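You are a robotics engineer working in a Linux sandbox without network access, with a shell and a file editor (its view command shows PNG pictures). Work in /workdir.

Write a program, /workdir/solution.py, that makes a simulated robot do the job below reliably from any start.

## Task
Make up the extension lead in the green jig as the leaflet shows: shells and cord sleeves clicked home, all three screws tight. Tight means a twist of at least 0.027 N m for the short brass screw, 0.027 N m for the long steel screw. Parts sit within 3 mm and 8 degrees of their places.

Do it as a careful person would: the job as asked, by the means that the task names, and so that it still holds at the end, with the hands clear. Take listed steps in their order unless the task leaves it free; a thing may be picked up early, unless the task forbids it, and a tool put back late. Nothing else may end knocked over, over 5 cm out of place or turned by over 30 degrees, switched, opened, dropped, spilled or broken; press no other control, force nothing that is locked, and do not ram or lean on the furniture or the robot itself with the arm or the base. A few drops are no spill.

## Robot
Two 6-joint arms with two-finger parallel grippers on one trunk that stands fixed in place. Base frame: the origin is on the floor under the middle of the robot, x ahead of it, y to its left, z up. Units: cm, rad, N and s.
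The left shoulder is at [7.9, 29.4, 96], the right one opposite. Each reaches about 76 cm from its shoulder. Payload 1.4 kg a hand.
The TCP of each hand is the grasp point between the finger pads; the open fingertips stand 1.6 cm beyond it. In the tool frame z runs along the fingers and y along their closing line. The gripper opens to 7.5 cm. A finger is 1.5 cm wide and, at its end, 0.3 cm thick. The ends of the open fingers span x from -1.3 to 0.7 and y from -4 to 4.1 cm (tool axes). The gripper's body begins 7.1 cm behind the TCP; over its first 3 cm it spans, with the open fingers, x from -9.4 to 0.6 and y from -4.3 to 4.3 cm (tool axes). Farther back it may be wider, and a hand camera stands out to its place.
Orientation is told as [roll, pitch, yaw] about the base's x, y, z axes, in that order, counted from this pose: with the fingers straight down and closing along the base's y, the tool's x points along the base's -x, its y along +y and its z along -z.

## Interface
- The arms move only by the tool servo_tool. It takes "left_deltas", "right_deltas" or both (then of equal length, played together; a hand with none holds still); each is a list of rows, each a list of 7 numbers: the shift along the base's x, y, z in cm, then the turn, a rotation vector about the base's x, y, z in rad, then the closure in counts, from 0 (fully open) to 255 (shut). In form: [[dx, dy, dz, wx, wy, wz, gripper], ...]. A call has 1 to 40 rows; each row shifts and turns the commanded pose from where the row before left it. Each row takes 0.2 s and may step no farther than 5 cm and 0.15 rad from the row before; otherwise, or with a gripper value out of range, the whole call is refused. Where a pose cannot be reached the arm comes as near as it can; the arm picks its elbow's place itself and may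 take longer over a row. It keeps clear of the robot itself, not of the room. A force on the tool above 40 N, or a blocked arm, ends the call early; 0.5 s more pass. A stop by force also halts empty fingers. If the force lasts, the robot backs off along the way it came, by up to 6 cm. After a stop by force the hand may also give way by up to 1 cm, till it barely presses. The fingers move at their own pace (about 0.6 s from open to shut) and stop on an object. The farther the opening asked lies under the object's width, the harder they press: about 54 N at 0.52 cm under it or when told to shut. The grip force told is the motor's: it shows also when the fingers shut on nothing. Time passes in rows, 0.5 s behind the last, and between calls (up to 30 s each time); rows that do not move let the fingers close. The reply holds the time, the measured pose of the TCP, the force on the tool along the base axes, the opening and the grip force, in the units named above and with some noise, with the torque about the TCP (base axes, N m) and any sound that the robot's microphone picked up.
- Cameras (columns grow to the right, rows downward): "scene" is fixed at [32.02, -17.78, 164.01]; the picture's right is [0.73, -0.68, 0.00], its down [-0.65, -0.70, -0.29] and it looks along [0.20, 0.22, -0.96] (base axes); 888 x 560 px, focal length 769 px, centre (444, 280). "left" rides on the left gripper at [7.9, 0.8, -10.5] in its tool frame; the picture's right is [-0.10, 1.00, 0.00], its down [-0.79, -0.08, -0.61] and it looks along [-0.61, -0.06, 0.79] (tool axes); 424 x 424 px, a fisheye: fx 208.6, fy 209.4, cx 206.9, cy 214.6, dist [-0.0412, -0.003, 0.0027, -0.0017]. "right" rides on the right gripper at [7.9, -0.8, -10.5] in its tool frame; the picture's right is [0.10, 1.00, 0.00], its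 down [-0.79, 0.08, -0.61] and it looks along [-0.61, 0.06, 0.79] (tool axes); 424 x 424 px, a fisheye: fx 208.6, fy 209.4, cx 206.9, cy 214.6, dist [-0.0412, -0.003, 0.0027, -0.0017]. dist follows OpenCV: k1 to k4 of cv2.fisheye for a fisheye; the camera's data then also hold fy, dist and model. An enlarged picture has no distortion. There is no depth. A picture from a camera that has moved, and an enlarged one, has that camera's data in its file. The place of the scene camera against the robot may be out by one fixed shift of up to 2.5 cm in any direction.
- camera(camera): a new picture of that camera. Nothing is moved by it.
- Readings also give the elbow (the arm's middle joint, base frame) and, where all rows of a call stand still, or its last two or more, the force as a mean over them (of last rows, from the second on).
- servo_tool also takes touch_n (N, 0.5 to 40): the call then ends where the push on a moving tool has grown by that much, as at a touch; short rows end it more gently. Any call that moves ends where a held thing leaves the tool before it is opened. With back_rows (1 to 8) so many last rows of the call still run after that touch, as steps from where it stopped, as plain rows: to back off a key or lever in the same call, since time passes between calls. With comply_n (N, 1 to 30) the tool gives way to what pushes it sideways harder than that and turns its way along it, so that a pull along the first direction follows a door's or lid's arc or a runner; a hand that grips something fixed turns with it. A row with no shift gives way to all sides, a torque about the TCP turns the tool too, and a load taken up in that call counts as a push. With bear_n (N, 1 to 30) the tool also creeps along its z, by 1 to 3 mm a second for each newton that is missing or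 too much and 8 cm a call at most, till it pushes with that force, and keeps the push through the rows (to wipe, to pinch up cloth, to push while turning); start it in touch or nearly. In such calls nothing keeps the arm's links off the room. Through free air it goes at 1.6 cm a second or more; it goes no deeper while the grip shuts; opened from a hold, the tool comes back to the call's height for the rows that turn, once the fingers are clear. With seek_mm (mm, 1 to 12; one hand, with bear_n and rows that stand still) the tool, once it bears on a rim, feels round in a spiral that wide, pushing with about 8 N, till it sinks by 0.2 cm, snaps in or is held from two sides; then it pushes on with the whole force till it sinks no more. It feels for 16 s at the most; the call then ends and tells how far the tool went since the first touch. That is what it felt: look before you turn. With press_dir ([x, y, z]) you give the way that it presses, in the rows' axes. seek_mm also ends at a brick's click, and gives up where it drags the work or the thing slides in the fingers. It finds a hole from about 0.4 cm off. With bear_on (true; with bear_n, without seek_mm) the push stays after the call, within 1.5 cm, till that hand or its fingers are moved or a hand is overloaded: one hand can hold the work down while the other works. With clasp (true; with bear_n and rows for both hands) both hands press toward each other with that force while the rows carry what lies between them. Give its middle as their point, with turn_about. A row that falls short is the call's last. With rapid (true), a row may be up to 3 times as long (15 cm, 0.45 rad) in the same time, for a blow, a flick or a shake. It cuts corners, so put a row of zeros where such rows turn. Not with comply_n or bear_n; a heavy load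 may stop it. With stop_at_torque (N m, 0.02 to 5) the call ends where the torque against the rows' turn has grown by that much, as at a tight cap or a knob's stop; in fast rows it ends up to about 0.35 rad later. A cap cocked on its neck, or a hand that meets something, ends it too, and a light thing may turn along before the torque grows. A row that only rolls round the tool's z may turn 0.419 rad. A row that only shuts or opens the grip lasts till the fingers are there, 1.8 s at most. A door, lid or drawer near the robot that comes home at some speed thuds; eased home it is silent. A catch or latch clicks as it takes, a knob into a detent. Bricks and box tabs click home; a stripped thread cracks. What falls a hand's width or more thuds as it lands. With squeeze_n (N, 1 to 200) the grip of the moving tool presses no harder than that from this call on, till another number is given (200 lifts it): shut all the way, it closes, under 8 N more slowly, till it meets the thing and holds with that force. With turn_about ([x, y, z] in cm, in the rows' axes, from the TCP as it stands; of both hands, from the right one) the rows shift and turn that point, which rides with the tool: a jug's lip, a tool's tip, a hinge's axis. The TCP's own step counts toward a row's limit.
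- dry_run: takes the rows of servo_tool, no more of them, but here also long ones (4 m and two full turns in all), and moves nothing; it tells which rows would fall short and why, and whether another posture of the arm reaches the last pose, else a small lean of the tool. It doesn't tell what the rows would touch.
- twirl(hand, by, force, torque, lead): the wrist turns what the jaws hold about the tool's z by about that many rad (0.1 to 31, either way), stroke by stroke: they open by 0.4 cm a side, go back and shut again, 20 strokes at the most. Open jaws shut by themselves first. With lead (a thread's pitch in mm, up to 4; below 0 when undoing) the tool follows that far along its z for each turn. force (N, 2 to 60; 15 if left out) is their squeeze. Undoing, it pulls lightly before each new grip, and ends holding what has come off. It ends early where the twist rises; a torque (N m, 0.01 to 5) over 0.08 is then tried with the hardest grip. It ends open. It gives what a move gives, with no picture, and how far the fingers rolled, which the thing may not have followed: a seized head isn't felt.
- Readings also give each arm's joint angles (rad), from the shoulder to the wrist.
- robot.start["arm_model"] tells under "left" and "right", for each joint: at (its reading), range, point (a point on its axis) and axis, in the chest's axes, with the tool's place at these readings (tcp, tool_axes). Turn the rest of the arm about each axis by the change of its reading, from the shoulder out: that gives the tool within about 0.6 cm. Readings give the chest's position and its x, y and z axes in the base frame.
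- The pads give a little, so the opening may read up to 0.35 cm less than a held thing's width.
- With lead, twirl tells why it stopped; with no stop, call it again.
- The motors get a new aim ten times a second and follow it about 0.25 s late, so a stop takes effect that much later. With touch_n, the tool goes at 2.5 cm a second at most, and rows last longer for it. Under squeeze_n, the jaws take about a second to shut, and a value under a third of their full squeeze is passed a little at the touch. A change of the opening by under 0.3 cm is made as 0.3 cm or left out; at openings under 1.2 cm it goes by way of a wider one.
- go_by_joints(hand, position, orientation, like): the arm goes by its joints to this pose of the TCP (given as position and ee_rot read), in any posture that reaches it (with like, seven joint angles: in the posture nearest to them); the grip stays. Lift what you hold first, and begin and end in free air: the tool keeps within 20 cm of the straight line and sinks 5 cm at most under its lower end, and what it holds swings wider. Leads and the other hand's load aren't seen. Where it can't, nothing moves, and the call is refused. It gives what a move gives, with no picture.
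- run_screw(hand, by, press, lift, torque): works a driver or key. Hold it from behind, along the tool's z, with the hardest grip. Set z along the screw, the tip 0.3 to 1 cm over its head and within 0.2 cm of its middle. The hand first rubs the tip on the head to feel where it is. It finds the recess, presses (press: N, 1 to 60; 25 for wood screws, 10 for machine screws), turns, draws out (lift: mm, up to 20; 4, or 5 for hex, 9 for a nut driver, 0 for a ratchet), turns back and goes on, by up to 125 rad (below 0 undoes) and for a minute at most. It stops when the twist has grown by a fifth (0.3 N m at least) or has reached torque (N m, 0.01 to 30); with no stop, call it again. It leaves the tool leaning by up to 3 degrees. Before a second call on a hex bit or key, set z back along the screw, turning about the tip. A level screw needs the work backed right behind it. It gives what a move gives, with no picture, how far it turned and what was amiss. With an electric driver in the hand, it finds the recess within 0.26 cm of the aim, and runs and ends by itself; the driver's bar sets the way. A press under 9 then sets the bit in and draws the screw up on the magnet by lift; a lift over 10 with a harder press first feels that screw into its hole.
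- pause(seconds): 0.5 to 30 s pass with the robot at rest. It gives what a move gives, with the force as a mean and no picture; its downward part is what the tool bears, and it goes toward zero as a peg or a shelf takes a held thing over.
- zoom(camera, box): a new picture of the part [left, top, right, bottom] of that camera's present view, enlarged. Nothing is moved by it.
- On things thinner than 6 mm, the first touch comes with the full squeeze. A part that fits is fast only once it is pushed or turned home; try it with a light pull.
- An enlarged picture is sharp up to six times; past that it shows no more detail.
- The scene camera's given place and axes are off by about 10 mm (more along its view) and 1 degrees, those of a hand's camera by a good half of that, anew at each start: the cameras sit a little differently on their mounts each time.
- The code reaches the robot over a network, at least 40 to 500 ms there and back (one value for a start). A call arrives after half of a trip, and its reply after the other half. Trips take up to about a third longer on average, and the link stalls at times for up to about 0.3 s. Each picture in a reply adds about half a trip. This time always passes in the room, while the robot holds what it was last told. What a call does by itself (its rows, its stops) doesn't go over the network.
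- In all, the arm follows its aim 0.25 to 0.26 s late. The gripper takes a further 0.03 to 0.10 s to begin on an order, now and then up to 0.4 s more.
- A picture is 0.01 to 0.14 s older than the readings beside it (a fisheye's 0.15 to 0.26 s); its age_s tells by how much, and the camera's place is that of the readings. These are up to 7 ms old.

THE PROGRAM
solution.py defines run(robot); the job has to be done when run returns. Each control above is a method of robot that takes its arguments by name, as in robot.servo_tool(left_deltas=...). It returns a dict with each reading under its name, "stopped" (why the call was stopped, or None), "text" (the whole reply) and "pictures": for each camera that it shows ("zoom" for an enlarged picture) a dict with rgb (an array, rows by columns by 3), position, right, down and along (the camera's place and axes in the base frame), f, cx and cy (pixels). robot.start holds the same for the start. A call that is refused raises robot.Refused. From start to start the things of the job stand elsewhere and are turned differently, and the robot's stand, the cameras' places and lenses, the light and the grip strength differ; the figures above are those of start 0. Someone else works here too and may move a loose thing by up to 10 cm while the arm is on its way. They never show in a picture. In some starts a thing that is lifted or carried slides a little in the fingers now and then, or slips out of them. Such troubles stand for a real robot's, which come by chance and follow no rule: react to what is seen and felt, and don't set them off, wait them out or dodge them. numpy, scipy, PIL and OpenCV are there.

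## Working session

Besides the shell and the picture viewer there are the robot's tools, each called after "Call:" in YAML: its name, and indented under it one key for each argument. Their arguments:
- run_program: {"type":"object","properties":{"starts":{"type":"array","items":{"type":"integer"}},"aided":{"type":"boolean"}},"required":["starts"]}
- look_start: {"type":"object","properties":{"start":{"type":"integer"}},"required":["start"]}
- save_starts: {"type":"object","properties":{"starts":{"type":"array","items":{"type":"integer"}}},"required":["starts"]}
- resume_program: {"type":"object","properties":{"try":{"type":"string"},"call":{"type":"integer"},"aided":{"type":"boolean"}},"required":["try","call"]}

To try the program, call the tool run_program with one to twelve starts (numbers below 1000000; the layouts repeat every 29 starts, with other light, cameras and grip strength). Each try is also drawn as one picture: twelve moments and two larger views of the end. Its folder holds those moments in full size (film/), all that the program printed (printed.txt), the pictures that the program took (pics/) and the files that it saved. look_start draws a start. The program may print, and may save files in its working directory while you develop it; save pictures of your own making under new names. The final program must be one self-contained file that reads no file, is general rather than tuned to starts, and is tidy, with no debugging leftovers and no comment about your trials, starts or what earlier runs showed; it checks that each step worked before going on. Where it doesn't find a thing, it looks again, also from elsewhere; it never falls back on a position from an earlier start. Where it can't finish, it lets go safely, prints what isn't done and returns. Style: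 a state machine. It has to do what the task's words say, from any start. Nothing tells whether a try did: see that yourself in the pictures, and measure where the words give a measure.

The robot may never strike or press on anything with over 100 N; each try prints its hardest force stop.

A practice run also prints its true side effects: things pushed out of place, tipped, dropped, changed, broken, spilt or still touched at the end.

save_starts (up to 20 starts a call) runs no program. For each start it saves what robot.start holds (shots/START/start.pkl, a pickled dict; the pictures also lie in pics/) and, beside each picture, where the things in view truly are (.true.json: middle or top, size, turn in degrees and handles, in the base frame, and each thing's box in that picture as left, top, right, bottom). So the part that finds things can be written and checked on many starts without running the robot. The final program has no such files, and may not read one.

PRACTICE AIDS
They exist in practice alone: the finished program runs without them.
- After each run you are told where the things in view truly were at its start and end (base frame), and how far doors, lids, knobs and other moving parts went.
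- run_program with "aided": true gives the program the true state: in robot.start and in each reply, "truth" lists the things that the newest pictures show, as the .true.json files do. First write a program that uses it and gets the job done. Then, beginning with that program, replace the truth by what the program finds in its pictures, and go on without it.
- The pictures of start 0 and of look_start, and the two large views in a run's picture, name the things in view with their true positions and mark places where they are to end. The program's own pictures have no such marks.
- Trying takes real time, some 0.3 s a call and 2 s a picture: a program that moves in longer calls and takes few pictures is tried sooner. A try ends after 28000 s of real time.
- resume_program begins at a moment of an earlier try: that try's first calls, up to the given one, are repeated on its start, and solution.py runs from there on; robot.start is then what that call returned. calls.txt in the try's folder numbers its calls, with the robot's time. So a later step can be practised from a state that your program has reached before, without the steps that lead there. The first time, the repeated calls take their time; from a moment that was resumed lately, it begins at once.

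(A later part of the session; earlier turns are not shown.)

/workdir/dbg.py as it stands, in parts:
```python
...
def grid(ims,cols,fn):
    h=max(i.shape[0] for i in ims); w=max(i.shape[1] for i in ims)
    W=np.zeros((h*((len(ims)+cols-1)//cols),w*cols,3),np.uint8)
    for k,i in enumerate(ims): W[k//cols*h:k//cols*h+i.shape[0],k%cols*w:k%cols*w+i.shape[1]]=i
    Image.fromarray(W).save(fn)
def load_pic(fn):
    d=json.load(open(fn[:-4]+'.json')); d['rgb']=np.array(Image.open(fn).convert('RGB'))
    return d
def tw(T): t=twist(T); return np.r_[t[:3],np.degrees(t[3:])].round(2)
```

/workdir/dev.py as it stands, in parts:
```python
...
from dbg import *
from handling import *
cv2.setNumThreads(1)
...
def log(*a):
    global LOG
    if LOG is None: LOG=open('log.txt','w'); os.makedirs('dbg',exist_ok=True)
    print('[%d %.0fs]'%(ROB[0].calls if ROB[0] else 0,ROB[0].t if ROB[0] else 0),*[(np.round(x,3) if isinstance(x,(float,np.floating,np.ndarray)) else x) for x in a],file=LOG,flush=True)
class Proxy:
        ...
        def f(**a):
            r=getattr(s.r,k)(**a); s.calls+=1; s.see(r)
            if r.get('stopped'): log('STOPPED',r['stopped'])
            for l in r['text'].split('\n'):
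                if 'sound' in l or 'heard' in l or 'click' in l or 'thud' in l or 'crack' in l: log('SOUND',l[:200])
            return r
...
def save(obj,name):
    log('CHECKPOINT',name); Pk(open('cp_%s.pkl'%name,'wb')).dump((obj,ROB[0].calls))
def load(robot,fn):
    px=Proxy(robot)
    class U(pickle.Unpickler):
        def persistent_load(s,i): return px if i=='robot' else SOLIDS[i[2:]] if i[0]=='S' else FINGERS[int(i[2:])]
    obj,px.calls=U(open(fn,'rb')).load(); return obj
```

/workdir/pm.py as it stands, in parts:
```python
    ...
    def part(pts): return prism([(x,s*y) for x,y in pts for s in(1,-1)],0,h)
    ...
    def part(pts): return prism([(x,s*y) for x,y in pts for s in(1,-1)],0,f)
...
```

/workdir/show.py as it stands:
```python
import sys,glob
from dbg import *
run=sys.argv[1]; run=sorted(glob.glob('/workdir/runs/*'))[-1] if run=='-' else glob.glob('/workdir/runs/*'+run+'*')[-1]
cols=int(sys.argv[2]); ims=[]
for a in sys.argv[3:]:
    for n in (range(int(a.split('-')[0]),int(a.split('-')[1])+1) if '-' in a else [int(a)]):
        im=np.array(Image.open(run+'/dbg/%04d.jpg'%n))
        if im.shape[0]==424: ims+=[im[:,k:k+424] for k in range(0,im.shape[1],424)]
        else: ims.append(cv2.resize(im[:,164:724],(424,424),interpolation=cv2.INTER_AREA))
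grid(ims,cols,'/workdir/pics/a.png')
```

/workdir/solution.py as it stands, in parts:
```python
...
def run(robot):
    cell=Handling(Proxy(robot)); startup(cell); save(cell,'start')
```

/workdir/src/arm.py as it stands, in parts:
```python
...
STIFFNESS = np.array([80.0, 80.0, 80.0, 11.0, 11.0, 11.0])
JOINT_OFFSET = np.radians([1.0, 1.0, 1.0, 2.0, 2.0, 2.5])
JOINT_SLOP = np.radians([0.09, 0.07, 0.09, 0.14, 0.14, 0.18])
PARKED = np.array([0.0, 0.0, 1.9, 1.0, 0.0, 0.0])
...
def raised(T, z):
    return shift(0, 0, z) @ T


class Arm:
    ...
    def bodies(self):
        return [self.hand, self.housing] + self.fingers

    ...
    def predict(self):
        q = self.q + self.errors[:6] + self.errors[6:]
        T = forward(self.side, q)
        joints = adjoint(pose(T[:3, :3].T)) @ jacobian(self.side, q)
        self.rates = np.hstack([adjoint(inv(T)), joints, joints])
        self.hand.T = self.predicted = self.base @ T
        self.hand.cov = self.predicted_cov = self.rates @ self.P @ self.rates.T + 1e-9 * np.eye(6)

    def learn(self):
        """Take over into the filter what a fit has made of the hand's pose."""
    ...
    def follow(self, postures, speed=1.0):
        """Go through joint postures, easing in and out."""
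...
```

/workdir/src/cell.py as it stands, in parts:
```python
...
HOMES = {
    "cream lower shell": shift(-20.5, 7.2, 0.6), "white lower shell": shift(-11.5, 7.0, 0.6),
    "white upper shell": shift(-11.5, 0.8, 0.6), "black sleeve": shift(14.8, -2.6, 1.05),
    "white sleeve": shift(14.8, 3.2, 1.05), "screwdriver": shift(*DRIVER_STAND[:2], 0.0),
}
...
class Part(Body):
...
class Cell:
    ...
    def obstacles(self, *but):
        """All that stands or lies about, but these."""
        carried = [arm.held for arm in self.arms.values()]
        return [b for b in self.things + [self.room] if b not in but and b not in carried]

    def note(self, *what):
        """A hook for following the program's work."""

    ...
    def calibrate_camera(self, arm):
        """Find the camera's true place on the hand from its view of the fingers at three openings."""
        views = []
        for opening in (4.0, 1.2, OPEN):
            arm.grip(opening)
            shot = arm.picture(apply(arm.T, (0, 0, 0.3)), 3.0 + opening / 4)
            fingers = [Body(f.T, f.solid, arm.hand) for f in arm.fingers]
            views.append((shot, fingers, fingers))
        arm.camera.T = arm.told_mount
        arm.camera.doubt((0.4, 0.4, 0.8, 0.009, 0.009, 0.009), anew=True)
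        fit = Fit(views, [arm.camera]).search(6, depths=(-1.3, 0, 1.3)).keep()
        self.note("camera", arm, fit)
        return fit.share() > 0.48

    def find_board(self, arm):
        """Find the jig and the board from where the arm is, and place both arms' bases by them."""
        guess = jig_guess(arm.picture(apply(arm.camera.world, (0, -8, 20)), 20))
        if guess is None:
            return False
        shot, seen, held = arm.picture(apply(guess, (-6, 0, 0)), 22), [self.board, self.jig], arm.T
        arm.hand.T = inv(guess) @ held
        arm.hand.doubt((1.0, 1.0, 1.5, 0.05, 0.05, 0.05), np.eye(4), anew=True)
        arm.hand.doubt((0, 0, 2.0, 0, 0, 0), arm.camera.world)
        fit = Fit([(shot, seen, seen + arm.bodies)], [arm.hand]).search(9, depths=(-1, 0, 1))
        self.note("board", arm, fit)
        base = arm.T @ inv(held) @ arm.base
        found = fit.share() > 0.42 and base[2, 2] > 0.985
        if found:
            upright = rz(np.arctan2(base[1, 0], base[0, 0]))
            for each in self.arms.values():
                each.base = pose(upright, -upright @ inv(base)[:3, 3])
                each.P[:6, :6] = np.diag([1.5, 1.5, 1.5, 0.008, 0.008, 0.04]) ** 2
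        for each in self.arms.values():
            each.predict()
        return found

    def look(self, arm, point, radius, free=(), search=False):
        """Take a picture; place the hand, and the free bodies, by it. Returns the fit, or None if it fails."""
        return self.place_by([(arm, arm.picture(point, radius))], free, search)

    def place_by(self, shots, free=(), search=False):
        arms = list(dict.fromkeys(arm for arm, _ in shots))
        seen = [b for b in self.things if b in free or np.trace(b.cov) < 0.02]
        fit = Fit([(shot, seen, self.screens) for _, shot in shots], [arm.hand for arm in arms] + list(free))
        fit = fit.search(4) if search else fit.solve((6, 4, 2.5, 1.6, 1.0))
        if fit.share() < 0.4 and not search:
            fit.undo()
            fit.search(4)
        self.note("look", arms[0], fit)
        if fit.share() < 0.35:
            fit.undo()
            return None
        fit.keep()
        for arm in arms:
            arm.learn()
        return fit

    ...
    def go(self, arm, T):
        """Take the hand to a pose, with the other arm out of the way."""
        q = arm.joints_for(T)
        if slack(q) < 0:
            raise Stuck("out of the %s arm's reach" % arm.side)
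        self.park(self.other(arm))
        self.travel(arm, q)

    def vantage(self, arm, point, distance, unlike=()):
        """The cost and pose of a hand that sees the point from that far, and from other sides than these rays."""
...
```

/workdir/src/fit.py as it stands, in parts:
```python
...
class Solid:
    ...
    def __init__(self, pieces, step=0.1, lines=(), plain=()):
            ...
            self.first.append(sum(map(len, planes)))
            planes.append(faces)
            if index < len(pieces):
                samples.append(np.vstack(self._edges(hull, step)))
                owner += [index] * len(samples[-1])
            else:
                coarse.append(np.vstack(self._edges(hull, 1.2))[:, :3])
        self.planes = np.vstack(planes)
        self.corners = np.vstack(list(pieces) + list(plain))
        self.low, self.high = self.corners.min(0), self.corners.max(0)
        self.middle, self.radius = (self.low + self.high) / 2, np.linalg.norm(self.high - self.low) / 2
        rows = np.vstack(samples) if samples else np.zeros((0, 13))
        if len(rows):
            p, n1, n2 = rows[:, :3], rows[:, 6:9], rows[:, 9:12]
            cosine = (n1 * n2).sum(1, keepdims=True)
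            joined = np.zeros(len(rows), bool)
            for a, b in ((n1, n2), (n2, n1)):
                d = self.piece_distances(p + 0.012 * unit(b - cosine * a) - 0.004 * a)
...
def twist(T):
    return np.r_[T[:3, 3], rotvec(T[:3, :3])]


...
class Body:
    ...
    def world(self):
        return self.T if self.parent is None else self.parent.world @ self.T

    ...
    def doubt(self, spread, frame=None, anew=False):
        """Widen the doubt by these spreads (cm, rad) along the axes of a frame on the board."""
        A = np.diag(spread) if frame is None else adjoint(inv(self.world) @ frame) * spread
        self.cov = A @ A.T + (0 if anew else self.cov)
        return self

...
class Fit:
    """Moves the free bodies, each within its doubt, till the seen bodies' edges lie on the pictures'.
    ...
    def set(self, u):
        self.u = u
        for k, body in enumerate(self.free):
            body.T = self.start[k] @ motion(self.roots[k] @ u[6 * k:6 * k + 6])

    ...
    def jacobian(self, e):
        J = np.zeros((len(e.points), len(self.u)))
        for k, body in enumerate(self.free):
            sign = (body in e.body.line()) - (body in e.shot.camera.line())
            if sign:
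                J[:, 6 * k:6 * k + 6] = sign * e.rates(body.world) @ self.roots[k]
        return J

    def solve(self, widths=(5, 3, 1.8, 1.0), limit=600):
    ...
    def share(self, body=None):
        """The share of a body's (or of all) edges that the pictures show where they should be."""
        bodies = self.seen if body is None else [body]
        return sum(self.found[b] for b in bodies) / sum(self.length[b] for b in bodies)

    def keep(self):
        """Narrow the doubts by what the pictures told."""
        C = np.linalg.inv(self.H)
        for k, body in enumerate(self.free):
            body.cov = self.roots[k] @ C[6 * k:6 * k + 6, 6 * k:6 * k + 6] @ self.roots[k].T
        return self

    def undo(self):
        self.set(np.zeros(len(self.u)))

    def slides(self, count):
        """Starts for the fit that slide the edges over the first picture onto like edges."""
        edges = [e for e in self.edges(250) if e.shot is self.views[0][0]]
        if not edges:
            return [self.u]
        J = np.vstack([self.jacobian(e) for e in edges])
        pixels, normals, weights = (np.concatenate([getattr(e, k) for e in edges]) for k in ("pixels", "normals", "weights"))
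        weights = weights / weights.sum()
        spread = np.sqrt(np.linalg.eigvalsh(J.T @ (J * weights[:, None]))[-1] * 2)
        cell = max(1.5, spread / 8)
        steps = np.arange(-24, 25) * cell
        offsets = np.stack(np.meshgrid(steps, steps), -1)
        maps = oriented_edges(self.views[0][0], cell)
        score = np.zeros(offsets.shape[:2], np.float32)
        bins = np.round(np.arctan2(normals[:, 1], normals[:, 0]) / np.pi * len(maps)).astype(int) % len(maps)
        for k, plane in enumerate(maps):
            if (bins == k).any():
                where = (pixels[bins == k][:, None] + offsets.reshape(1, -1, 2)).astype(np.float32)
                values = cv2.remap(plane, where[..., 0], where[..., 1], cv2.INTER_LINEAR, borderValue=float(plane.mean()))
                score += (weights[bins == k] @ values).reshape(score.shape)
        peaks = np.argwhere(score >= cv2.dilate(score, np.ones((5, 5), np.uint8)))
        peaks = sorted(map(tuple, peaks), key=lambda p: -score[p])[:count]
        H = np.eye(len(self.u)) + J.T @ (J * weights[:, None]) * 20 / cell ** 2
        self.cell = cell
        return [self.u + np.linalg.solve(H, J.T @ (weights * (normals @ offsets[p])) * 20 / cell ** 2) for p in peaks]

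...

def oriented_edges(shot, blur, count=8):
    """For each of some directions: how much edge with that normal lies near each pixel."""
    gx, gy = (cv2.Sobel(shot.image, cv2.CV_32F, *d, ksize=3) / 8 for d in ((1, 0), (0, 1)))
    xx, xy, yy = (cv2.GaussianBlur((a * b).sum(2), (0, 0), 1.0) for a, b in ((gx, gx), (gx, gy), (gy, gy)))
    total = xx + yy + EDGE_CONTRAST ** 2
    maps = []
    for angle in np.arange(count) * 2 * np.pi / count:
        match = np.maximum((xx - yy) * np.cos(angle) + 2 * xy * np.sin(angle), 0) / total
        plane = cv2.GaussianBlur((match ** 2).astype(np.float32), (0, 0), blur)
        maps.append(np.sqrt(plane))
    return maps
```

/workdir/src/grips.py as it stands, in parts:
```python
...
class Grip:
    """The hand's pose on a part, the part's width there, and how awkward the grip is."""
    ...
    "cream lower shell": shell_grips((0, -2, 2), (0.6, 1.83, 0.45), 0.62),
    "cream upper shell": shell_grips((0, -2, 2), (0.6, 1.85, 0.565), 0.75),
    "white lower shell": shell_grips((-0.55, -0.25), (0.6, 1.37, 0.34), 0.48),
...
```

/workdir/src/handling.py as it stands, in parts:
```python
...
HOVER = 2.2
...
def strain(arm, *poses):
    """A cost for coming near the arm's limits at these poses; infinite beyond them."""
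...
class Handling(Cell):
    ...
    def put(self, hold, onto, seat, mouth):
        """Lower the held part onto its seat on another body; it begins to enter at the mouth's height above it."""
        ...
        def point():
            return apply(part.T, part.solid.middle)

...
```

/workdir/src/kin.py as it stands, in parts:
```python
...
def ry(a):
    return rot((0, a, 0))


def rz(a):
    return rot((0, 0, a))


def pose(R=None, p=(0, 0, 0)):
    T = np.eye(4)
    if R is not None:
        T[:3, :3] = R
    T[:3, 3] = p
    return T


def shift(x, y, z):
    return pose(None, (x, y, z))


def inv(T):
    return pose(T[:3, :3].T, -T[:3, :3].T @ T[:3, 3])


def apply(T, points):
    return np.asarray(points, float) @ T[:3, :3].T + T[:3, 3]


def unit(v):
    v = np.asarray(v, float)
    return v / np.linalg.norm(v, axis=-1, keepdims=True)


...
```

```bash
cd /workdir; cut -c1-170 runs/017_start0/log.txt; grep -E 'look|board' runs/017_start3/log.txt | cut -c1-150; python3 show.py 017_start0 5 3-11
```

```text
[6 4s] camera #1 left 0.59 u2=2.1 f:0.48/443 f:0.74/473 f:0.50/548 f:0.58/546 f:0.52/351 f:0.77/364 | [-0.19  0.34  0.16  0.05 -0.09  0.53]
[6 4s] left mount [-0.19  0.34  0.16  0.05 -0.09  0.53]
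[12 11s] camera #2 right 0.60 u2=1.5 f:0.66/414 f:0.70/472 f:0.43/548 f:0.46/539 f:0.66/310 f:0.82/370 | [-0.16  0.03  0.42  0.21 -0.45 -0.17]
[12 11s] right mount [-0.16  0.03  0.42  0.21 -0.45 -0.17]
[16 17s] board #3 right 0.63 u2=5.7 board:0.61/981 jig:0.65/806 | [-1.63 -1.5   4.13 -3.77  0.39 -1.29]
[16 17s] True [ 53.73  -6.65  72.9    0.     0.   -84.9 ]
[16 17s] travel right 0 [ 0.277  1.084  0.666  1.353  0.202 -1.763]
[18 24s] look #4 right 0.38 u2=1.7 board:0.35/1579 jig:0.43/1091 | [ 0.63  0.37  0.2   0.13 -1.86  1.82]
[18 24s] [ 53.56  -7.77  72.69   0.17   0.15 -85.04] [-0.04   0.049  0.05   0.33  -1.59  -1.83 ]
[18 24s] travel right 0 [0.194 0.988 0.973 1.149 0.243 1.494]
[20 33s] look #5 right 0.39 u2=8.6 board:0.37/729 jig:0.40/719 | [ 0.09 -0.31 -0.07  0.35 -0.46  0.2 ]
[20 33s] [ 53.47  -7.48  73.02   0.1    0.27 -85.65] [ 0.074 -0.024 -0.554  0.784 -1.248 -2.711]
[20 33s] travel right 0 [ 0.754  1.011  0.967  0.875 -0.29  -0.759]
[22 40s] look #6 right 0.31 u2=63.6 board:0.33/2184 jig:0.22/577 | [ 0.86 -0.8   1.13  0.75  1.74 -0.64]
[22 40s] [ 53.47  -7.48  73.02   0.1    0.27 -85.65] [ 0.074 -0.024 -0.554  0.784 -1.248 -2.711]
[22 40s] travel right 0 [ 0.66   1.055  0.947  1.054 -0.601 -1.384]
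[24 44s] look #7 right 0.34 u2=100.5 board:0.43/938 jig:0.29/1798 | [ 0.31 -1.12  0.79 -0.56  0.84 -0.93]
[24 44s] [ 53.47  -7.48  73.02   0.1    0.27 -85.65] [ 0.074 -0.024 -0.554  0.784 -1.248 -2.711]
[24 44s] travel right 0 [0.  0.  1.9 1.  0.  0. ]
[25 50s] travel left 0 [-0.295  0.892  1.041  1.201 -0.206  1.606]
[27 54s] look #8 left 0.63 u2=9.7 board:0.64/1240 jig:0.62/728 | [ 0.01  1.14  0.35  1.84 -1.52 -7.96]
[27 54s] [ 55.14  -6.87  73.29  -0.44  -0.03 -87.31] [ 0.228 -0.101 -0.091 -0.901  1.233  5.584]
[27 54s] travel left 0 [-0.113  0.943  1.092  1.216 -0.441 -1.881]
[29 64s] look #9 left 0.40 u2=16.6 board:0.39/2053 jig:0.52/157 | [-0.03 -0.23 -0.28 -0.88 -0.21  0.46]
[29 64s] [ 54.63  -7.16  72.72  -1.06  -0.59 -89.27] [ 0.701  0.826  0.065 -1.756  0.329  2.924]
[29 64s] travel left 0 [-0.645  0.902  1.186  0.644  0.028  0.07 ]
[31 69s] look #10 left 0.64 u2=12.3 board:0.60/1769 jig:0.68/1366 | [-0.2  -0.27 -0.07 -0.24 -0.07 -0.49]
[31 69s] [ 54.94  -7.02  72.32  -0.6   -0.48 -89.61] [ 0.662  1.894 -1.395 -1.41   0.85   2.755]
[31 69s] travel left 0 [-0.604  0.808  1.415  0.858  0.602  1.398]
[33 74s] look #11 left 0.49 u2=6.7 board:0.49/2153 | [ 0.11 -0.24 -0.08  0.4   0.02 -0.27]
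[33 74s] [ 55.05  -7.02  72.7   -0.58  -0.45 -89.52] [ 0.621  1.873 -2.256 -0.62   0.875  2.898]
[33 74s] CHECKPOINT start
[16 17s] board #3 right 0.63 u2=1.5 board:0.55/984 jig:0.72/798 | [ 0.18  0.64  2.05  1.65 -0.61  0.01]
[18 24s] look #4 right 0.67 u2=1.1 board:0.65/1374 jig:0.69/1135 | [-0.79  0.28 -0.03  1.31  1.05 -0.32]
[20 33s] look #5 right 0.64 u2=1.7 board:0.59/655 jig:0.68/831 | [ 0.21 -0.25  0.   -0.09 -0.16 -0.17]
[22 38s] look #6 right 0.54 u2=4.3 board:0.50/1769 jig:0.66/717 | [ 0.07 -0.03 -0.08  0.3   0.15  0.18]
[24 43s] look #7 right 0.59 u2=7.6 board:0.52/962 jig:0.63/1900 | [ 0.06 -0.05  0.02  0.21  0.3  -0.31]
[27 53s] look #8 left 0.72 u2=4.2 board:0.69/1178 jig:0.75/806 | [0.34 0.87 0.13 2.86 0.91 4.07]
[29 62s] look #9 left 0.61 u2=6.6 board:0.61/2109 | [-0.34 -0.08  0.03  0.1  -0.12  0.13]
[31 68s] look #10 left 0.64 u2=7.1 board:0.60/1810 jig:0.68/1344 | [ 0.43 -0.06  0.1   0.59  0.27  0.03]
[33 73s] look #11 left 0.46 u2=7.7 board:0.46/2132 | [ 0.16 -0.11 -0.02  0.27  0.28 -0.4 ]
```

View /workdir/pics/a.png

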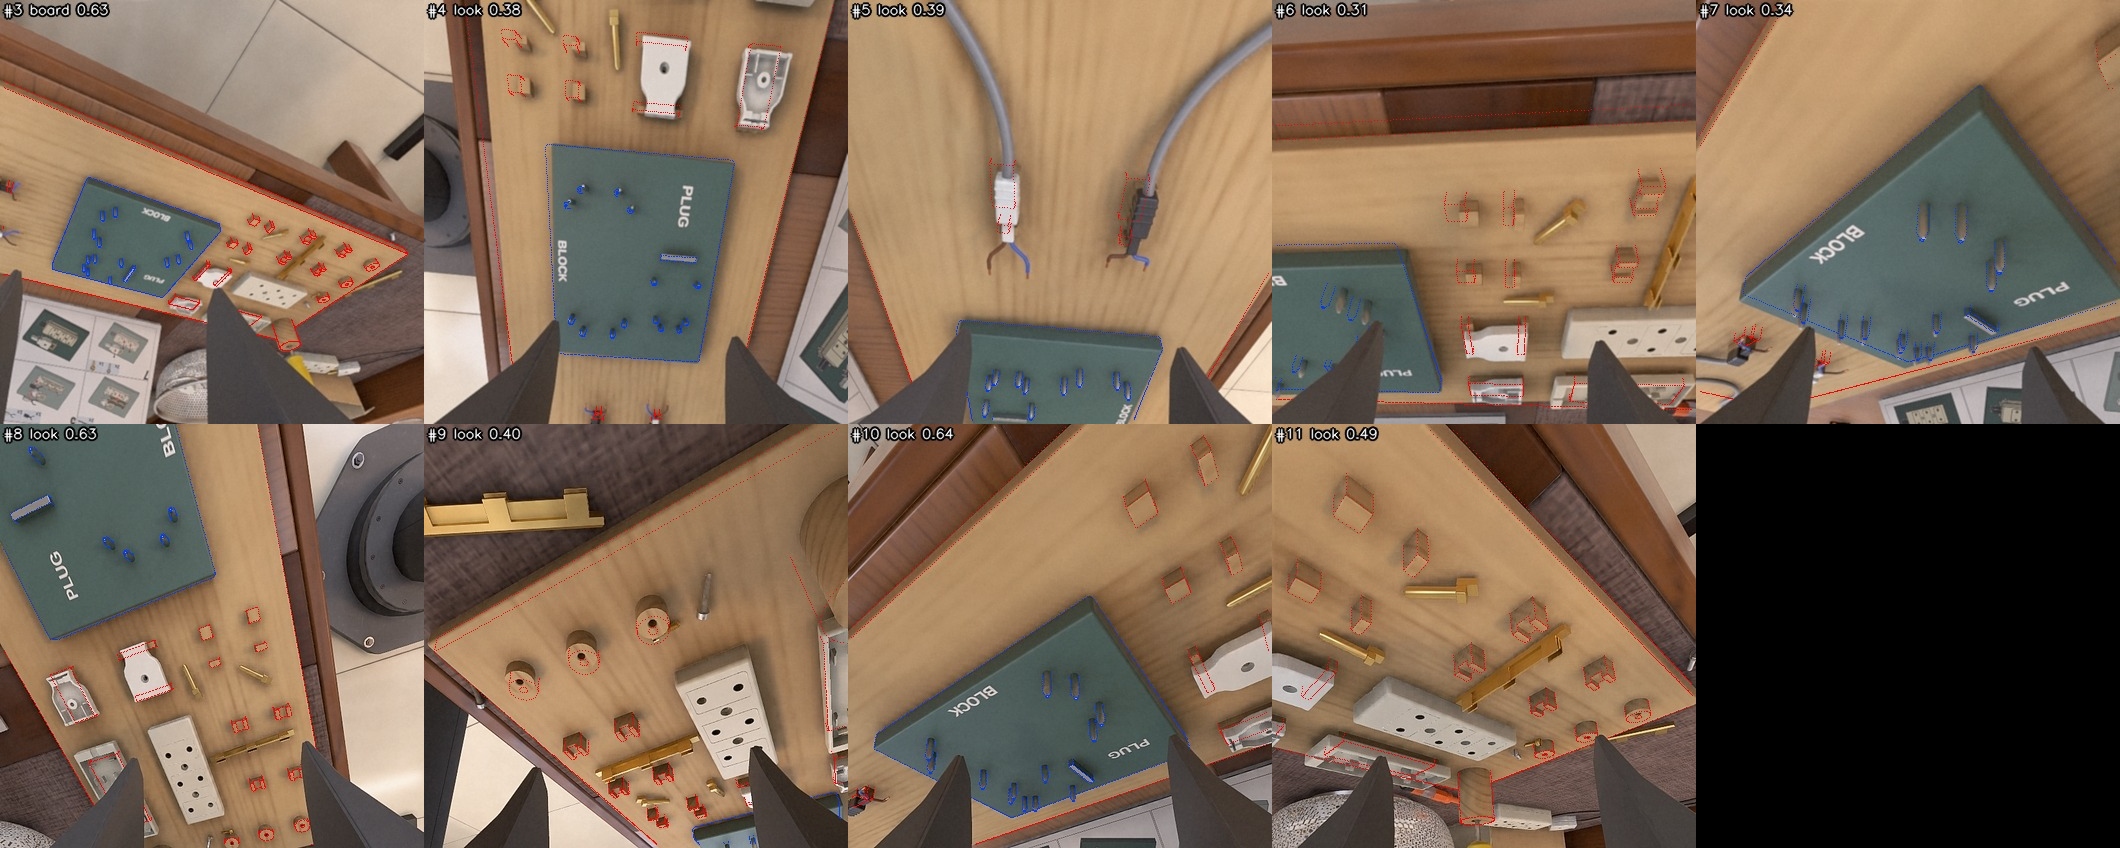

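```bash
cd /workdir; cat runs/017_start0/pics/0*_zoom.json | head -c 500; echo; head -30 runs/017_start0/calls.txt | cut -c1-120; python3 - <<'E'
s=open('/workdir/src/fit.py').read()
a=s.index("    def slides(self, count):"); b=s.index("def oriented_edges")
s=s[:a]+'''    def first_view(self):
        """The first picture's edge points: pixels, normals, weights, and their rates for the free bodies."""
        edges = [e for e in self.edges(250) if e.shot is self.views[0][0]]
        if not edges:
            return None
        pixels, normals, weights = (np.concatenate([getattr(e, k) for e in edges]) for k in ("pixels", "normals", "weights"))
        return pixels, normals, weights / weights.sum(), np.vstack([self.jacobian(e) for e in edges])

    def slides(self, maps, cell, steps):
        """Starts for the fit, with their scores, that slide the edges over the first picture onto like edges."""
        view = self.first_view()
        if view is None:
            return []
        pixels, normals, weights, J = view
        offsets = np.stack(np.meshgrid(steps, steps), -1)
        score = np.zeros(offsets.shape[:2], np.float32)
        bins = np.round(np.arctan2(normals[:, 1], normals[:, 0]) / np.pi * len(maps)).astype(int) % len(maps)
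        for k, plane in enumerate(maps):
            if (bins == k).any():
                where = (pixels[bins == k][:, None] + offsets.reshape(1, -1, 2)).astype(np.float32)
                values = cv2.remap(plane, where[..., 0], where[..., 1], cv2.INTER_LINEAR, borderValue=float(plane.mean()))
                score += (weights[bins == k] @ values).reshape(score.shape)
        peaks = np.argwhere(score >= cv2.dilate(score, np.ones((5, 5), np.uint8)))
        H = np.eye(len(self.u)) + J.T @ (J * weights[:, None]) * 20 / cell ** 2
        return [(score[p], self.u + np.linalg.solve(H, J.T @ (weights * (normals @ offsets[p])) * 20 / cell ** 2))
                for p in sorted(map(tuple, peaks), key=lambda p: -score[p])[:3]]

    def search(self, count=6):
        """Fit from the likeliest starts within the doubts, and go on from the best of them."""
        view, first = self.first_view(), self.u
        if view is None:
            return self.solve()
        _, normals, weights, J = view
        J, normals = J * np.sqrt(weights)[:, None], normals * np.sqrt(weights)[:, None]
        spread = np.linalg.norm(J, 2) * 1.4
        _, sizes, warps = np.linalg.svd(J - normals @ np.linalg.lstsq(normals, J, rcond=None)[0], full_matrices=False)
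        cell = max(1.5, spread / 10, sizes[0] / 4)
        maps, steps = oriented_edges(self.views[0][0], cell), cell * np.arange(-1, 1.01, 1 / int(3 * spread / cell + 4)) * int(3 * spread / cell + 4)
        levels = [np.linspace(-1.8, 1.8, 2 * n + 1) if n else [0] for n in np.minimum(sizes[:3] / cell * 0.8 + 0.3, (3, 2, 1)).astype(int)]
        starts = []
        for level in product(*levels):
            if np.linalg.norm(level) < 2.3:
                self.set(first + np.array(level) @ warps[:3])
                starts += self.slides(maps, cell, steps)
        widths, tried = [w for w in (12, 8, 5) if w < 2.2 * cell] + [3, 2], []
        for u in [first] + [u for _, u in sorted(starts, key=lambda s: 0.001 * s[1] @ s[1] - s[0])[:count]]:
            self.set(u)
            self.solve(widths, 200)
            tried.append((self.share() - 0.002 * self.u @ self.u, self.u))
        self.set(max(tried, key=lambda t: t[0])[1])
        return self.solve((2.5, 1.6, 1.0))


'''+s[b:]
s=s.replace('''        maps, steps = oriented_edges(self.views[0][0], cell), cell * np.arange(-1, 1.01, 1 / int(3 * spread / cell + 4)) * int(3 * spread / cell + 4)
''','''        span = int(2.8 * spread / cell) + 3
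        maps, steps = oriented_edges(self.views[0][0], cell), cell * np.arange(-span, span + 1)
''')
open('/workdir/src/fit.py','w').write(s)
s=open('/workdir/src/cell.py').read()
s=s.replace(".search(6, depths=(-1.3, 0, 1.3))",".search(8)").replace(".search(9, depths=(-1, 0, 1))",".search(10)")
a=s.index("        base = arm.T @ inv(held) @ arm.base"); b=s.index("    def look(")
s=s[:a]+'''        base = arm.T @ inv(held) @ arm.base
        found = fit.share() > 0.48 and base[2, 2] > 0.985
        if found:
            upright = rz(np.arctan2(base[1, 0], base[0, 0]))
            for each in self.arms.values():
                each.base = pose(upright, -upright @ inv(base)[:3, 3])
                each.P[:6, :6] = np.diag([2.0, 2.0, 2.0, 0.008, 0.008, 0.07]) ** 2
        seen_at = arm.T
        for each in self.arms.values():
            each.predict()
        if found:
            fit = Fit([(shot, seen, seen + arm.bodies)], [arm.hand])
            fit.set(np.linalg.solve(fit.roots[0], twist(inv(arm.T) @ seen_at)))
            fit.solve((2.5, 1.6, 1.0)).keep()
            arm.learn()
        return found

'''+s[b:]
s=s.replace('''        fit = fit.search(4) if search else fit.solve((6, 4, 2.5, 1.6, 1.0))
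        if fit.share() < 0.4 and not search:
            fit.undo()
            fit.search(4)
        self.note("look", arms[0], fit)
        if fit.share() < 0.35:''','''        fit = fit.search() if search else fit.solve((6, 4, 2.5, 1.6, 1.0))
        if fit.share() < 0.48 and not search:
            fit.undo()
            fit.search()
        self.note("look", arms[0], fit)
        if fit.share() < 0.42:''')
open('/workdir/src/cell.py','w').write(s)
E
cat > replay.py <<'E'
from dev import *
class Fake:
    """plays a run's recorded zooms back in order"""
    Refused=Exception
    def __init__(s,run):
        n=int(run.split('start')[1]); s.start=pickle.load(open('/workdir/shots/%d/start.pkl'%n,'rb')); s.f=sorted(glob.glob(run+'/pics/*_zoom.png')); s.k=0
    def zoom(s,camera,box):
        s.k+=1; return dict(pictures=dict(zoom=load_pic(s.f[s.k-1])),text='')
def fake_cell(run,cls=Handling):
    os.makedirs('/workdir/runs_off/dbg',exist_ok=True); os.chdir('/workdir/runs_off')
    cell=cls(Proxy(Fake(run)))
    for arm in cell.arms.values():
        def grip(o,sq=None,arm=arm):
            arm.width=o
            for b,sg in zip(arm.fingers,(1,-1)): b.T=shift(0,sg*o/2,0)
        arm.grip=grip
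    return cell
if __name__=='__main__':
    cell=fake_cell(sys.argv[1]); L,R=cell.arms['left'],cell.arms['right']
    for arm in (L,R): t=time.time(); cell.calibrate_camera(arm); log(time.time()-t)
    t=time.time(); cell.find_board(R); log(time.time()-t,tw(inv(R.base)))
    for arm in [R]*4+[L]*4:
        t=time.time(); cell.look(arm,np.zeros(3),9,search=True); log(time.time()-t,tw(inv(arm.base)),np.degrees(arm.errors[:6]))
E
python3 replay.py /workdir/runs/017_start0; cut -c1-150 runs_off/log.txt
```

```text
{"position": [26.57, 20.01, 105.41], "right": [0.0964, 0.9953, 0.004], "down": [0.7852, -0.0786, 0.6143], "along": [0.6117, -0.056, -0.789], "f": 687.0, "cx": 211.4, "cy": 228.9, "age_s": 0.221}{"position": [26.57, 20.01, 105.41], "right": [0.0963, 0.9954, 0.004], "down": [0.7852, -0.0785, 0.6143], "along": [0.6117, -0.0559, -0.789], "f": 842.2, "cx": 211.2, "cy": 232.2, "age_s": 0.222}{"position": [26.57, 20.01, 105.41], "right": [0.0961, 0.9954, 0.004], "down": [0.7852, -0.0783, 0.6143], "alon
1 1.3 s servo_tool
2 1.4 s zoom
3 2.8 s servo_tool
4 2.9 s zoom
5 4.5 s servo_tool
6 4.7 s zoom
7 7.3 s servo_tool
8 7.5 s zoom
9 8.8 s servo_tool
10 9.0 s zoom
11 10.6 s servo_tool
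12 10.7 s zoom
13 14.4 s servo_tool
14 16.9 s servo_tool
15 17.0 s zoom
16 17.3 s zoom
17 24.1 s servo_tool
18 24.2 s zoom
19 33.4 s servo_tool
20 33.5 s zoom
21 39.5 s servo_tool
22 39.7 s zoom
23 43.9 s servo_tool
24 44.0 s zoom
25 49.8 s servo_tool
26 54.2 s servo_tool
27 54.3 s zoom
28 63.7 s servo_tool
29 63.8 s zoom
30 69.0 s servo_tool
[3 0s] camera #1 left 0.59 u2=2.1 f:0.48/443 f:0.74/473 f:0.49/548 f:0.58/546 f:0.52/351 f:0.77/364 | [-0.19  0.34  0.16  0.06 -0.09  0.53]
[3 0s] 0.921
[6 0s] camera #2 right 0.60 u2=1.5 f:0.66/414 f:0.70/472 f:0.42/548 f:0.46/539 f:0.66/310 f:0.82/370 | [-0.16  0.03  0.42  0.21 -0.45 -0.17]
[6 0s] 0.913
[8 0s] board #3 right 0.63 u2=5.8 board:0.61/981 jig:0.65/806 | [-1.63 -1.5   4.13 -3.77  0.4  -1.29]
[8 0s] 6.343 [ 52.76  -4.89  72.96  -0.1   -0.31 -84.65]
[9 0s] look #4 right 0.68 u2=8.9 board:0.66/1521 jig:0.71/1074 | [ 1.   -0.06  0.41  0.62 -1.48 -0.07]
[9 0s] 0.902 [ 53.3   -6.01  72.65  -0.33  -0.42 -88.83] [ 0.338 -0.188  0.937 -0.407  1.194 -4.972]
[10 0s] look #5 right 0.50 u2=4.4 board:0.52/729 jig:0.49/801 | [-0.14 -0.13 -0.03  0.33 -0.13  0.06]
[10 0s] 0.441 [ 53.28  -6.12  72.85  -0.44  -0.45 -88.9 ] [ 0.327 -0.363  0.703 -0.096  1.122 -5.071]
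[11 0s] look #6 right 0.45 u2=24.6 board:0.42/2076 jig:0.55/570 | [ 0.21 -0.52  0.63  0.56  0.33 -0.38]
[11 0s] 0.881 [ 52.93  -5.67  72.51  -0.45   0.79 -89.05] [ 0.201  0.166  1.014 -0.374  2.167 -5.218]
[12 0s] look #7 right 0.68 u2=6.6 board:0.73/918 jig:0.65/1795 | [ 0.14 -0.04  0.01 -0.13 -0.09 -0.12]
[12 0s] 0.945 [ 52.96  -5.63  72.36  -0.46   0.93 -89.22] [ 0.21   0.347  1.083 -0.617  2.237 -5.38 ]
[13 0s] look #8 left 0.65 u2=7.5 board:0.65/1215 jig:0.71/99 | [ 0.04  1.14  0.37  1.86 -1.66 -7.97]
[13 0s] 1.426 [ 54.7   -6.92  73.31  -0.36  -0.12 -88.51] [ 0.151 -0.105 -0.131 -0.766  1.365  4.456]
[14 0s] look #9 left 0.50 u2=9.0 board:0.49/2083 jig:0.65/161 | [-0.4  -0.14  0.05 -0.67 -0.05  0.46]
[14 0s] 0.433 [ 53.91  -6.66  73.34  -0.55  -0.13 -90.52] [ 0.422 -0.36   0.257 -0.492  1.286  1.965]
[15 0s] look #10 left 0.69 u2=5.4 board:0.69/936 jig:0.69/1239 | [ 0.29 -0.25 -0.14  0.51  0.11 -0.33]
[15 0s] 0.626 [ 54.33  -6.78  73.09  -0.29  -0.37 -90.05] [ 0.279 -0.157  0.504 -1.316  1.266  2.671]
[16 0s] look #11 left 0.49 u2=4.3 board:0.49/2156 | [ 0.01 -0.23 -0.02  0.38  0.05 -0.3 ]
[16 0s] 0.25 [ 54.37  -6.77  73.63  -0.28  -0.34 -89.94] [ 0.268 -0.479 -0.194 -0.393  1.27   2.809]
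```

```bash
cd /workdir; python3 - <<'E'
from dbg import *
grid([cv2.resize(np.array(Image.open('runs_off/dbg/%04d.jpg'%n)),None,fx=1.25,fy=1.25,interpolation=cv2.INTER_CUBIC) for n in (5,6,9,11)],4,'pics/a.png')
E
```

```text
(no output)
```

View /workdir/pics/a.png

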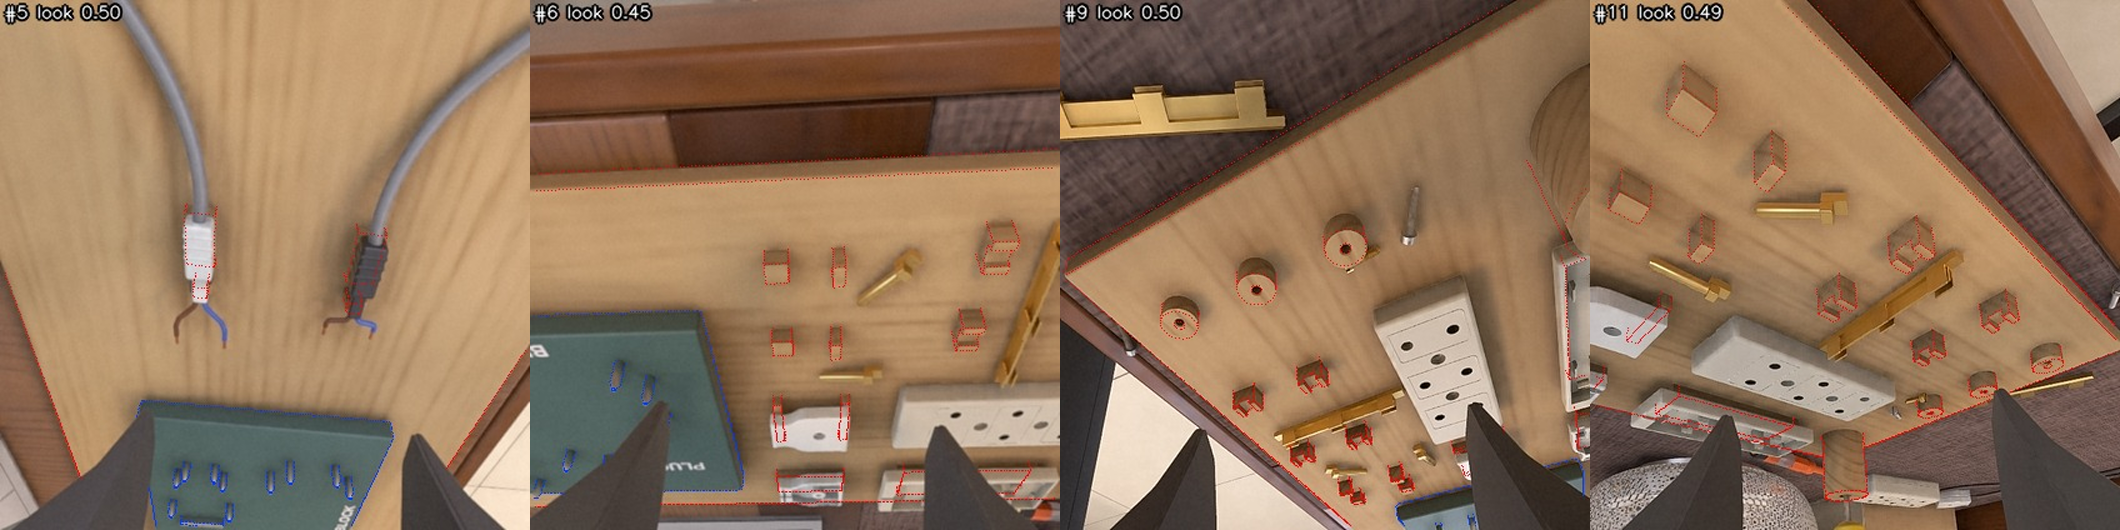

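```bash
cd /workdir; python3 - <<'E'
s=open('src/fit.py').read()
s=s.replace("        self.corners = np.vstack(list(pieces) + list(plain))\n","        self.pieces = list(pieces) + list(plain)\n        self.corners = np.vstack(self.pieces)\n")
open('src/fit.py','w').write(s)
s=open('src/arm.py').read()
s=s.replace("[1.0, 1.0, 1.0, 2.0, 2.0, 2.5]","[1.0, 1.0, 1.0, 2.0, 2.3, 3.0]")
open('src/arm.py','w').write(s)
s=open('dev.py').read()
s=s.replace("from handling import *","from plan import *")
open('dev.py','w').write(s)
E
cat > src/plan.py <<'E'
from handling import *

# ---------------------------------------------------------------- choosing grips and ways

MAP_CORNER, MAP_CELL = np.array([-60.0, -22.0]), 0.2
FLIP = pose(rz(np.pi))


class Goal:
    """Where a kind of part belongs on another body.

    It begins to enter at the mouth's height above its seat, and may be let go by up to the drop above it.
    """

    def __init__(self, kind, onto, seats, mouth, drop):
        self.kind, self.onto, self.seats, self.mouth = kind, onto, seats, mouth
        self.drops = np.arange(0, drop + 0.01, 0.1)


def cheapest(options, judge):
    """Judge the (lower bound, item) options in their order, till none can beat the best (cost, result)."""
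    best = (np.inf, None)
    for bound, item in sorted(options, key=lambda option: option[0]):
        if bound >= best[0] - 0.15:
            break
        best = min(best, judge(item) or best, key=lambda result: result[0])
    return best


def reach(arm, P, grip):
    """What a grip on a part at P costs at the least."""
    T = P @ grip.T
    return np.inf if T[2, 2] > -0.4 else strain(arm, T, raised(T, HOVER))


def resting(kind):
    """The pose in which a part is laid on a level place at the origin, ready to be taken for its seat."""
    R = np.eye(3)
    if "screw" in kind:
        R = ry(-np.pi / 2 - 0.09)
    if kind == "prong":
        R = ry(-0.16)
    corners = SOLIDS[kind].corners @ R.T
    return pose(R, -np.r_[(corners.min(0) + corners.max(0))[:2] / 2, corners[:, 2].min()])


class Planner(Handling):
    def heights(self, *but):
        """A function that tells the height of the highest known thing at each point."""
        grid = np.full((220, 500), TABLE_Z, np.float32)
        pieces = [apply(b.world, piece) for b in self.obstacles(self.room, *but) for piece in b.solid.pieces]
        for corners in sorted(pieces, key=lambda c: c[:, 2].max()):
            outline = cv2.convexHull(np.round((corners[:, :2] - MAP_CORNER) / MAP_CELL).astype(np.int32))
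            cv2.fillConvexPoly(grid, outline, float(corners[:, 2].max()))

        def height(points):
            cells = np.clip(np.round((np.asarray(points)[..., :2] - MAP_CORNER) / MAP_CELL).astype(int), 0, (499, 219))
            return grid[cells[..., 1], cells[..., 0]]
        return height

    def stages(self, part):
        """Poses, each with a cost, in which the part could lie free and level on the board or the jig."""
        height, rest = self.heights(part), resting(part.kind)
        half = apply(rest, part.solid.corners).max(0)[:2]
        grid = np.array(list(product(*(np.linspace(-1, 1, int(4 * h) + 8) for h in half), [0])))
        poses = []
        for yaw in np.radians(np.arange(0, 360, 30)):
            spots = np.array(list(product(np.arange(-29, 4.1, 0.5), np.arange(-9, 6.1, 0.5), [0])))
            spots[:, 2] = height(spots)
            room = np.zeros(len(spots))
            for margin in (0.3, 0.7, 1.1, 1.5):
                level = height(spots[:, None] + (grid * np.r_[half + margin, 0]) @ rz(yaw).T) - spots[:, 2:]
                room += np.abs(level).max(1) < 0.05
            room *= (np.abs(spots[:, 2]) < 0.1) | (np.abs(spots[:, 2] - JIG_TOP) < 0.1)
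            cost, taken = 0.3 * (4 - room) + 0.2 * (spots[:, 2] < 1), []
            for k in np.argsort(cost):
                if room[k] and len(taken) < 5 and all(np.linalg.norm(spots[k] - spot) > 6 for spot in taken):
                    taken.append(spots[k])
                    poses.append((cost[k], pose(rz(yaw), spots[k]) @ rest))
        return poses

    def holds(self, part, poses, drops=(0,), count=10):
        """The cheapest few Holds of each arm on the part at any of the poses."""
        found = []
        for arm in self.arms.values():
            options = [(grip.cost + reach(arm, P, grip), P, grip) for P in poses for grip in GRIPS[part.kind]]
            options = sorted((o for o in options if o[0] < np.inf), key=lambda o: o[0])
            found += islice(filter(None, (self.hold(arm, part, P, grip, drops) for _, P, grip in options)), count)
        return found

    def finish(self, arm, part, grip, goal):
        """The cost, Hold and seat for seating the part with this grip."""
        options = [(self.hold(arm, part, goal.onto.world @ seat, grip, goal.drops), seat) for seat in goal.seats]
        return min(((hold.cost, hold, seat) for hold, seat in options if hold), key=lambda o: o[0], default=(np.inf, None, None))

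    def direct(self, part, goal):
        """The cost and the Hold for taking the part where it lies and seating it with the same grip."""
        def judge(item):
            pick = self.hold(item[0], part, part.world, item[1])
            return pick and (item[1].cost + pick.cost + self.finish(item[0], part, item[1], goal)[0], pick)

        options = [(grip.cost + reach(arm, part.world, grip) + min(reach(arm, goal.onto.world @ seat, grip) for seat in goal.seats),
                    (arm, grip)) for arm in self.arms.values() for grip in GRIPS[part.kind]]
        return cheapest(options, judge)

    def staged(self, part, picks, finishers):
        """The cost of laying the part down with one of the picks, so that one of the finishers can take it;
        and that pick, with its Hold at the place and the part's pose there."""
        def ranked(holds, P):
            return [(h.cost + h.grip.cost + reach(h.arm, P, h.grip), (h, P)) for h in holds]

        def judge_hold(drops):
            def judge(item):
                first, P = item
                then = self.hold(first.arm, part, P, first.grip, drops)
                return then and (first.cost + first.grip.cost + then.cost, (first, then, P))
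            return judge

        def judge(item):
            cost, P = item
            lay = cheapest(ranked(picks, P), judge_hold(np.arange(0, 0.5, 0.1)))
            return lay[1] and (cost + lay[0] + cheapest(ranked(finishers, P), judge_hold((0,)))[0], lay[1])

        if not picks or not finishers:
            return np.inf, None
        return cheapest([(cost + sum(min(r[0] for r in ranked(holds, P)) for holds in (picks, finishers)), (cost, P))
                         for cost, P in self.stages(part)], judge)
E
sed -i '1s/.*/from itertools import islice, product/' src/kin.py
cat > exp.py <<'E'
from dev import *
def startup(cell):
    for arm in cell.arms.values():
        cell.calibrate_camera(arm); log(arm.side,'mount',tw(inv(arm.told_mount)@arm.camera.T))
    L,R=cell.arms['left'],cell.arms['right']
    L.follow([PARKED]); R.follow([np.array([.4,.2,1.7,.92,0,0])])
    ok=cell.find_board(R); log(ok,tw(inv(R.base)))
    P={k:Part(k,T) for k,T in {**HOMES,'cream upper shell':shift(-20.5,.5,0)}.items()}; cell.parts+=P.values(); cell.P=P
    for p in P.values(): p.doubt((.05,.05,.03,.01,.01,.01))
    for arm,pts in ((R,[(0,0,0),(12,0,0),(-12,-3,0),(0,0,0)]),(L,[(-14,-3,0),(-26,-3,0),(-4,-3,0),(-20,-4,0)])):
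        rays=[]
        for k,p in enumerate(pts):
            p=np.array(p,float); c,T=cell.vantage(arm,p,26 if k==0 else 21,rays); cell.go(arm,T); rays.append(unit(p-arm.camera.world[:3,3]))
            cell.look(arm,p,13 if k==0 else 9,cell.parts,search=True)
        log(tw(inv(arm.base)),np.degrees(arm.errors[:6]))
def gdesc(h): 
    T=h.T; return '%s tilt=%s x=%s open=%.2f cost=%.2f gT=%s'%(h.arm.side,np.degrees(np.arcsin(T[2,:2])).round(0),T[:2,0].round(1),h.opening,h.cost,h.grip.T[:3,3].round(2))
def do(cell,part,goal,squeeze=25):
    t=time.time(); c,pick=cell.direct(part,goal); log('plan',part.kind,c,time.time()-t,gdesc(pick))
    cell.pick(part,pick,squeeze)
    g=Grip(inv(part.T),pick.grip.width); log('in hand',tw(inv(pick.grip.T)@g.T))
    c,hold,seat=cell.finish(pick.arm,part,g,goal); log(gdesc(hold))
    cell.put(hold,goal.onto,seat,goal.mouth)
E
cat > solution.py <<'E'
import sys; sys.path.insert(0,'/workdir')
from exp import *
def run(robot):
    cell=Planner(Proxy(robot)); startup(cell); save(cell,'start'); P=cell.P
    do(cell,P['cream lower shell'],Goal('cream lower shell',cell.jig,[shift(0,BLOCK_Y,JIG_TOP)],1.4,.5))
    do(cell,P['white lower shell'],Goal('white lower shell',cell.jig,[shift(PLUG_X,PLUG_Y,JIG_TOP)],1.2,.5))
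    save(cell,'lower')
E
```

```text
(no output)
```

Call:
run_program:
  starts: [0]

```text
start 0: the program crashed; ended at 88 s after 33 calls; force stops 0; side effects: none; picture: runs/018_start0/film.png
truly, at the start (base frame, cm): brass prong middle [51.5, 6.3, 73.3], turned 98.0 degrees; brass contact rail middle [49.3, 27.2, 72.2], turned 156.0 degrees; brass prong middle [46.6, 7.3, 73.3], turned 139.0 degrees; brass contact rail middle [48.4, 12.8, 73.5], turned 2.0 degrees; white lower shell middle [60.8, 4.5, 74.0], turned -90.0 degrees; cream lower shell middle [61.0, 13.5, 74.0], turned -90.0 degrees; white upper shell middle [54.6, 4.5, 74.0], turned -90.0 degrees; cream upper shell middle [54.3, 13.5, 73.6], turned -90.0 degrees; white cord sleeve middle [57.0, -21.1, 74.0], turned -90.0 degrees; black cord sleeve middle [51.2, -21.6, 74.0], turned -90.0 degrees; long steel screw middle [55.1, 21.5, 73.2], turned 63.0 degrees; long steel screw middle [42.3, 21.3, 72.2], turned 157.0 degrees; yellow flat screwdriver middle [60.1, 21.8, 79.7], turned -90.0 degrees; green jig middle [53.8, -7.0, 74.4], turned -90.0 degrees; lead work board middle [53.8, -10.0, 74.6], turned -90.0 degrees; short grey cord middle [53.8, -34.6, 73.3]
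truly, at the end (base frame, cm): brass prong middle [51.5, 6.3, 73.3], turned 98.0 degrees; brass contact rail middle [49.3, 27.2, 72.2], turned 156.0 degrees; brass prong middle [46.6, 7.3, 73.3], turned 139.0 degrees; brass contact rail middle [48.4, 12.8, 73.5], turned 2.0 degrees; white lower shell middle [60.8, 4.5, 74.0], turned -90.0 degrees; cream lower shell middle [61.0, 13.5, 74.0], turned -90.0 degrees; white upper shell middle [54.6, 4.5, 74.0], turned -90.0 degrees; cream upper shell middle [54.3, 13.5, 73.6], turned -90.0 degrees; white cord sleeve middle [57.0, -21.1, 74.0], turned -90.0 degrees; black cord sleeve middle [51.2, -21.6, 74.0], turned -90.0 degrees; short brass screw middle [53.0, 20.8, 73.2], turned -4.0 degrees; long steel screw middle [55.1, 21.5, 73.2], turned 63.0 degrees; long steel screw middle [42.3, 21.3, 72.2], turned 157.0 degrees; green jig middle [53.8, -7.0, 74.4], turned -90.0 degrees; yellow flat screwdriver middle [60.1, 21.8, 79.7], turned -90.0 degrees; lead work board middle [53.8, -10.0, 74.6], turned -90.0 degrees
Traceback (most recent call last):
  File "solution.py", line 5, in run
    do(cell,P['cream lower shell'],Goal('cream lower shell',cell.jig,[shift(0,BLOCK_Y,JIG_TOP)],1.4,.5))
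    ~~^^^^^^^^^^^^^^^^^^^^^^^^^^^^^^^^^^^^^^^^^^^^^^^^^^^^^^^^^^^^^^^^^^^^^^^^^^^^^^^^^^^^^^^^^^^^^^^^^^
  File "/workdir/exp.py", line 19, in do
    t=time.time(); c,pick=cell.direct(part,goal); log('plan',part.kind,c,time.time()-t,gdesc(pick))
                                                                                       ~~~~~^^^^^^
  File "/workdir/exp.py", line 17, in gdesc
    T=h.T; return '%s tilt=%s x=%s open=%.2f cost=%.2f gT=%s'%(h.arm.side,np.degrees(np.arcsin(T[2,:2])).round(0),T[:2,0].round(1),h.opening,h.cost,h.grip.T[:3,3].round(2))
      ^^^
AttributeError: 'NoneType' object has no attribute 'T'
```

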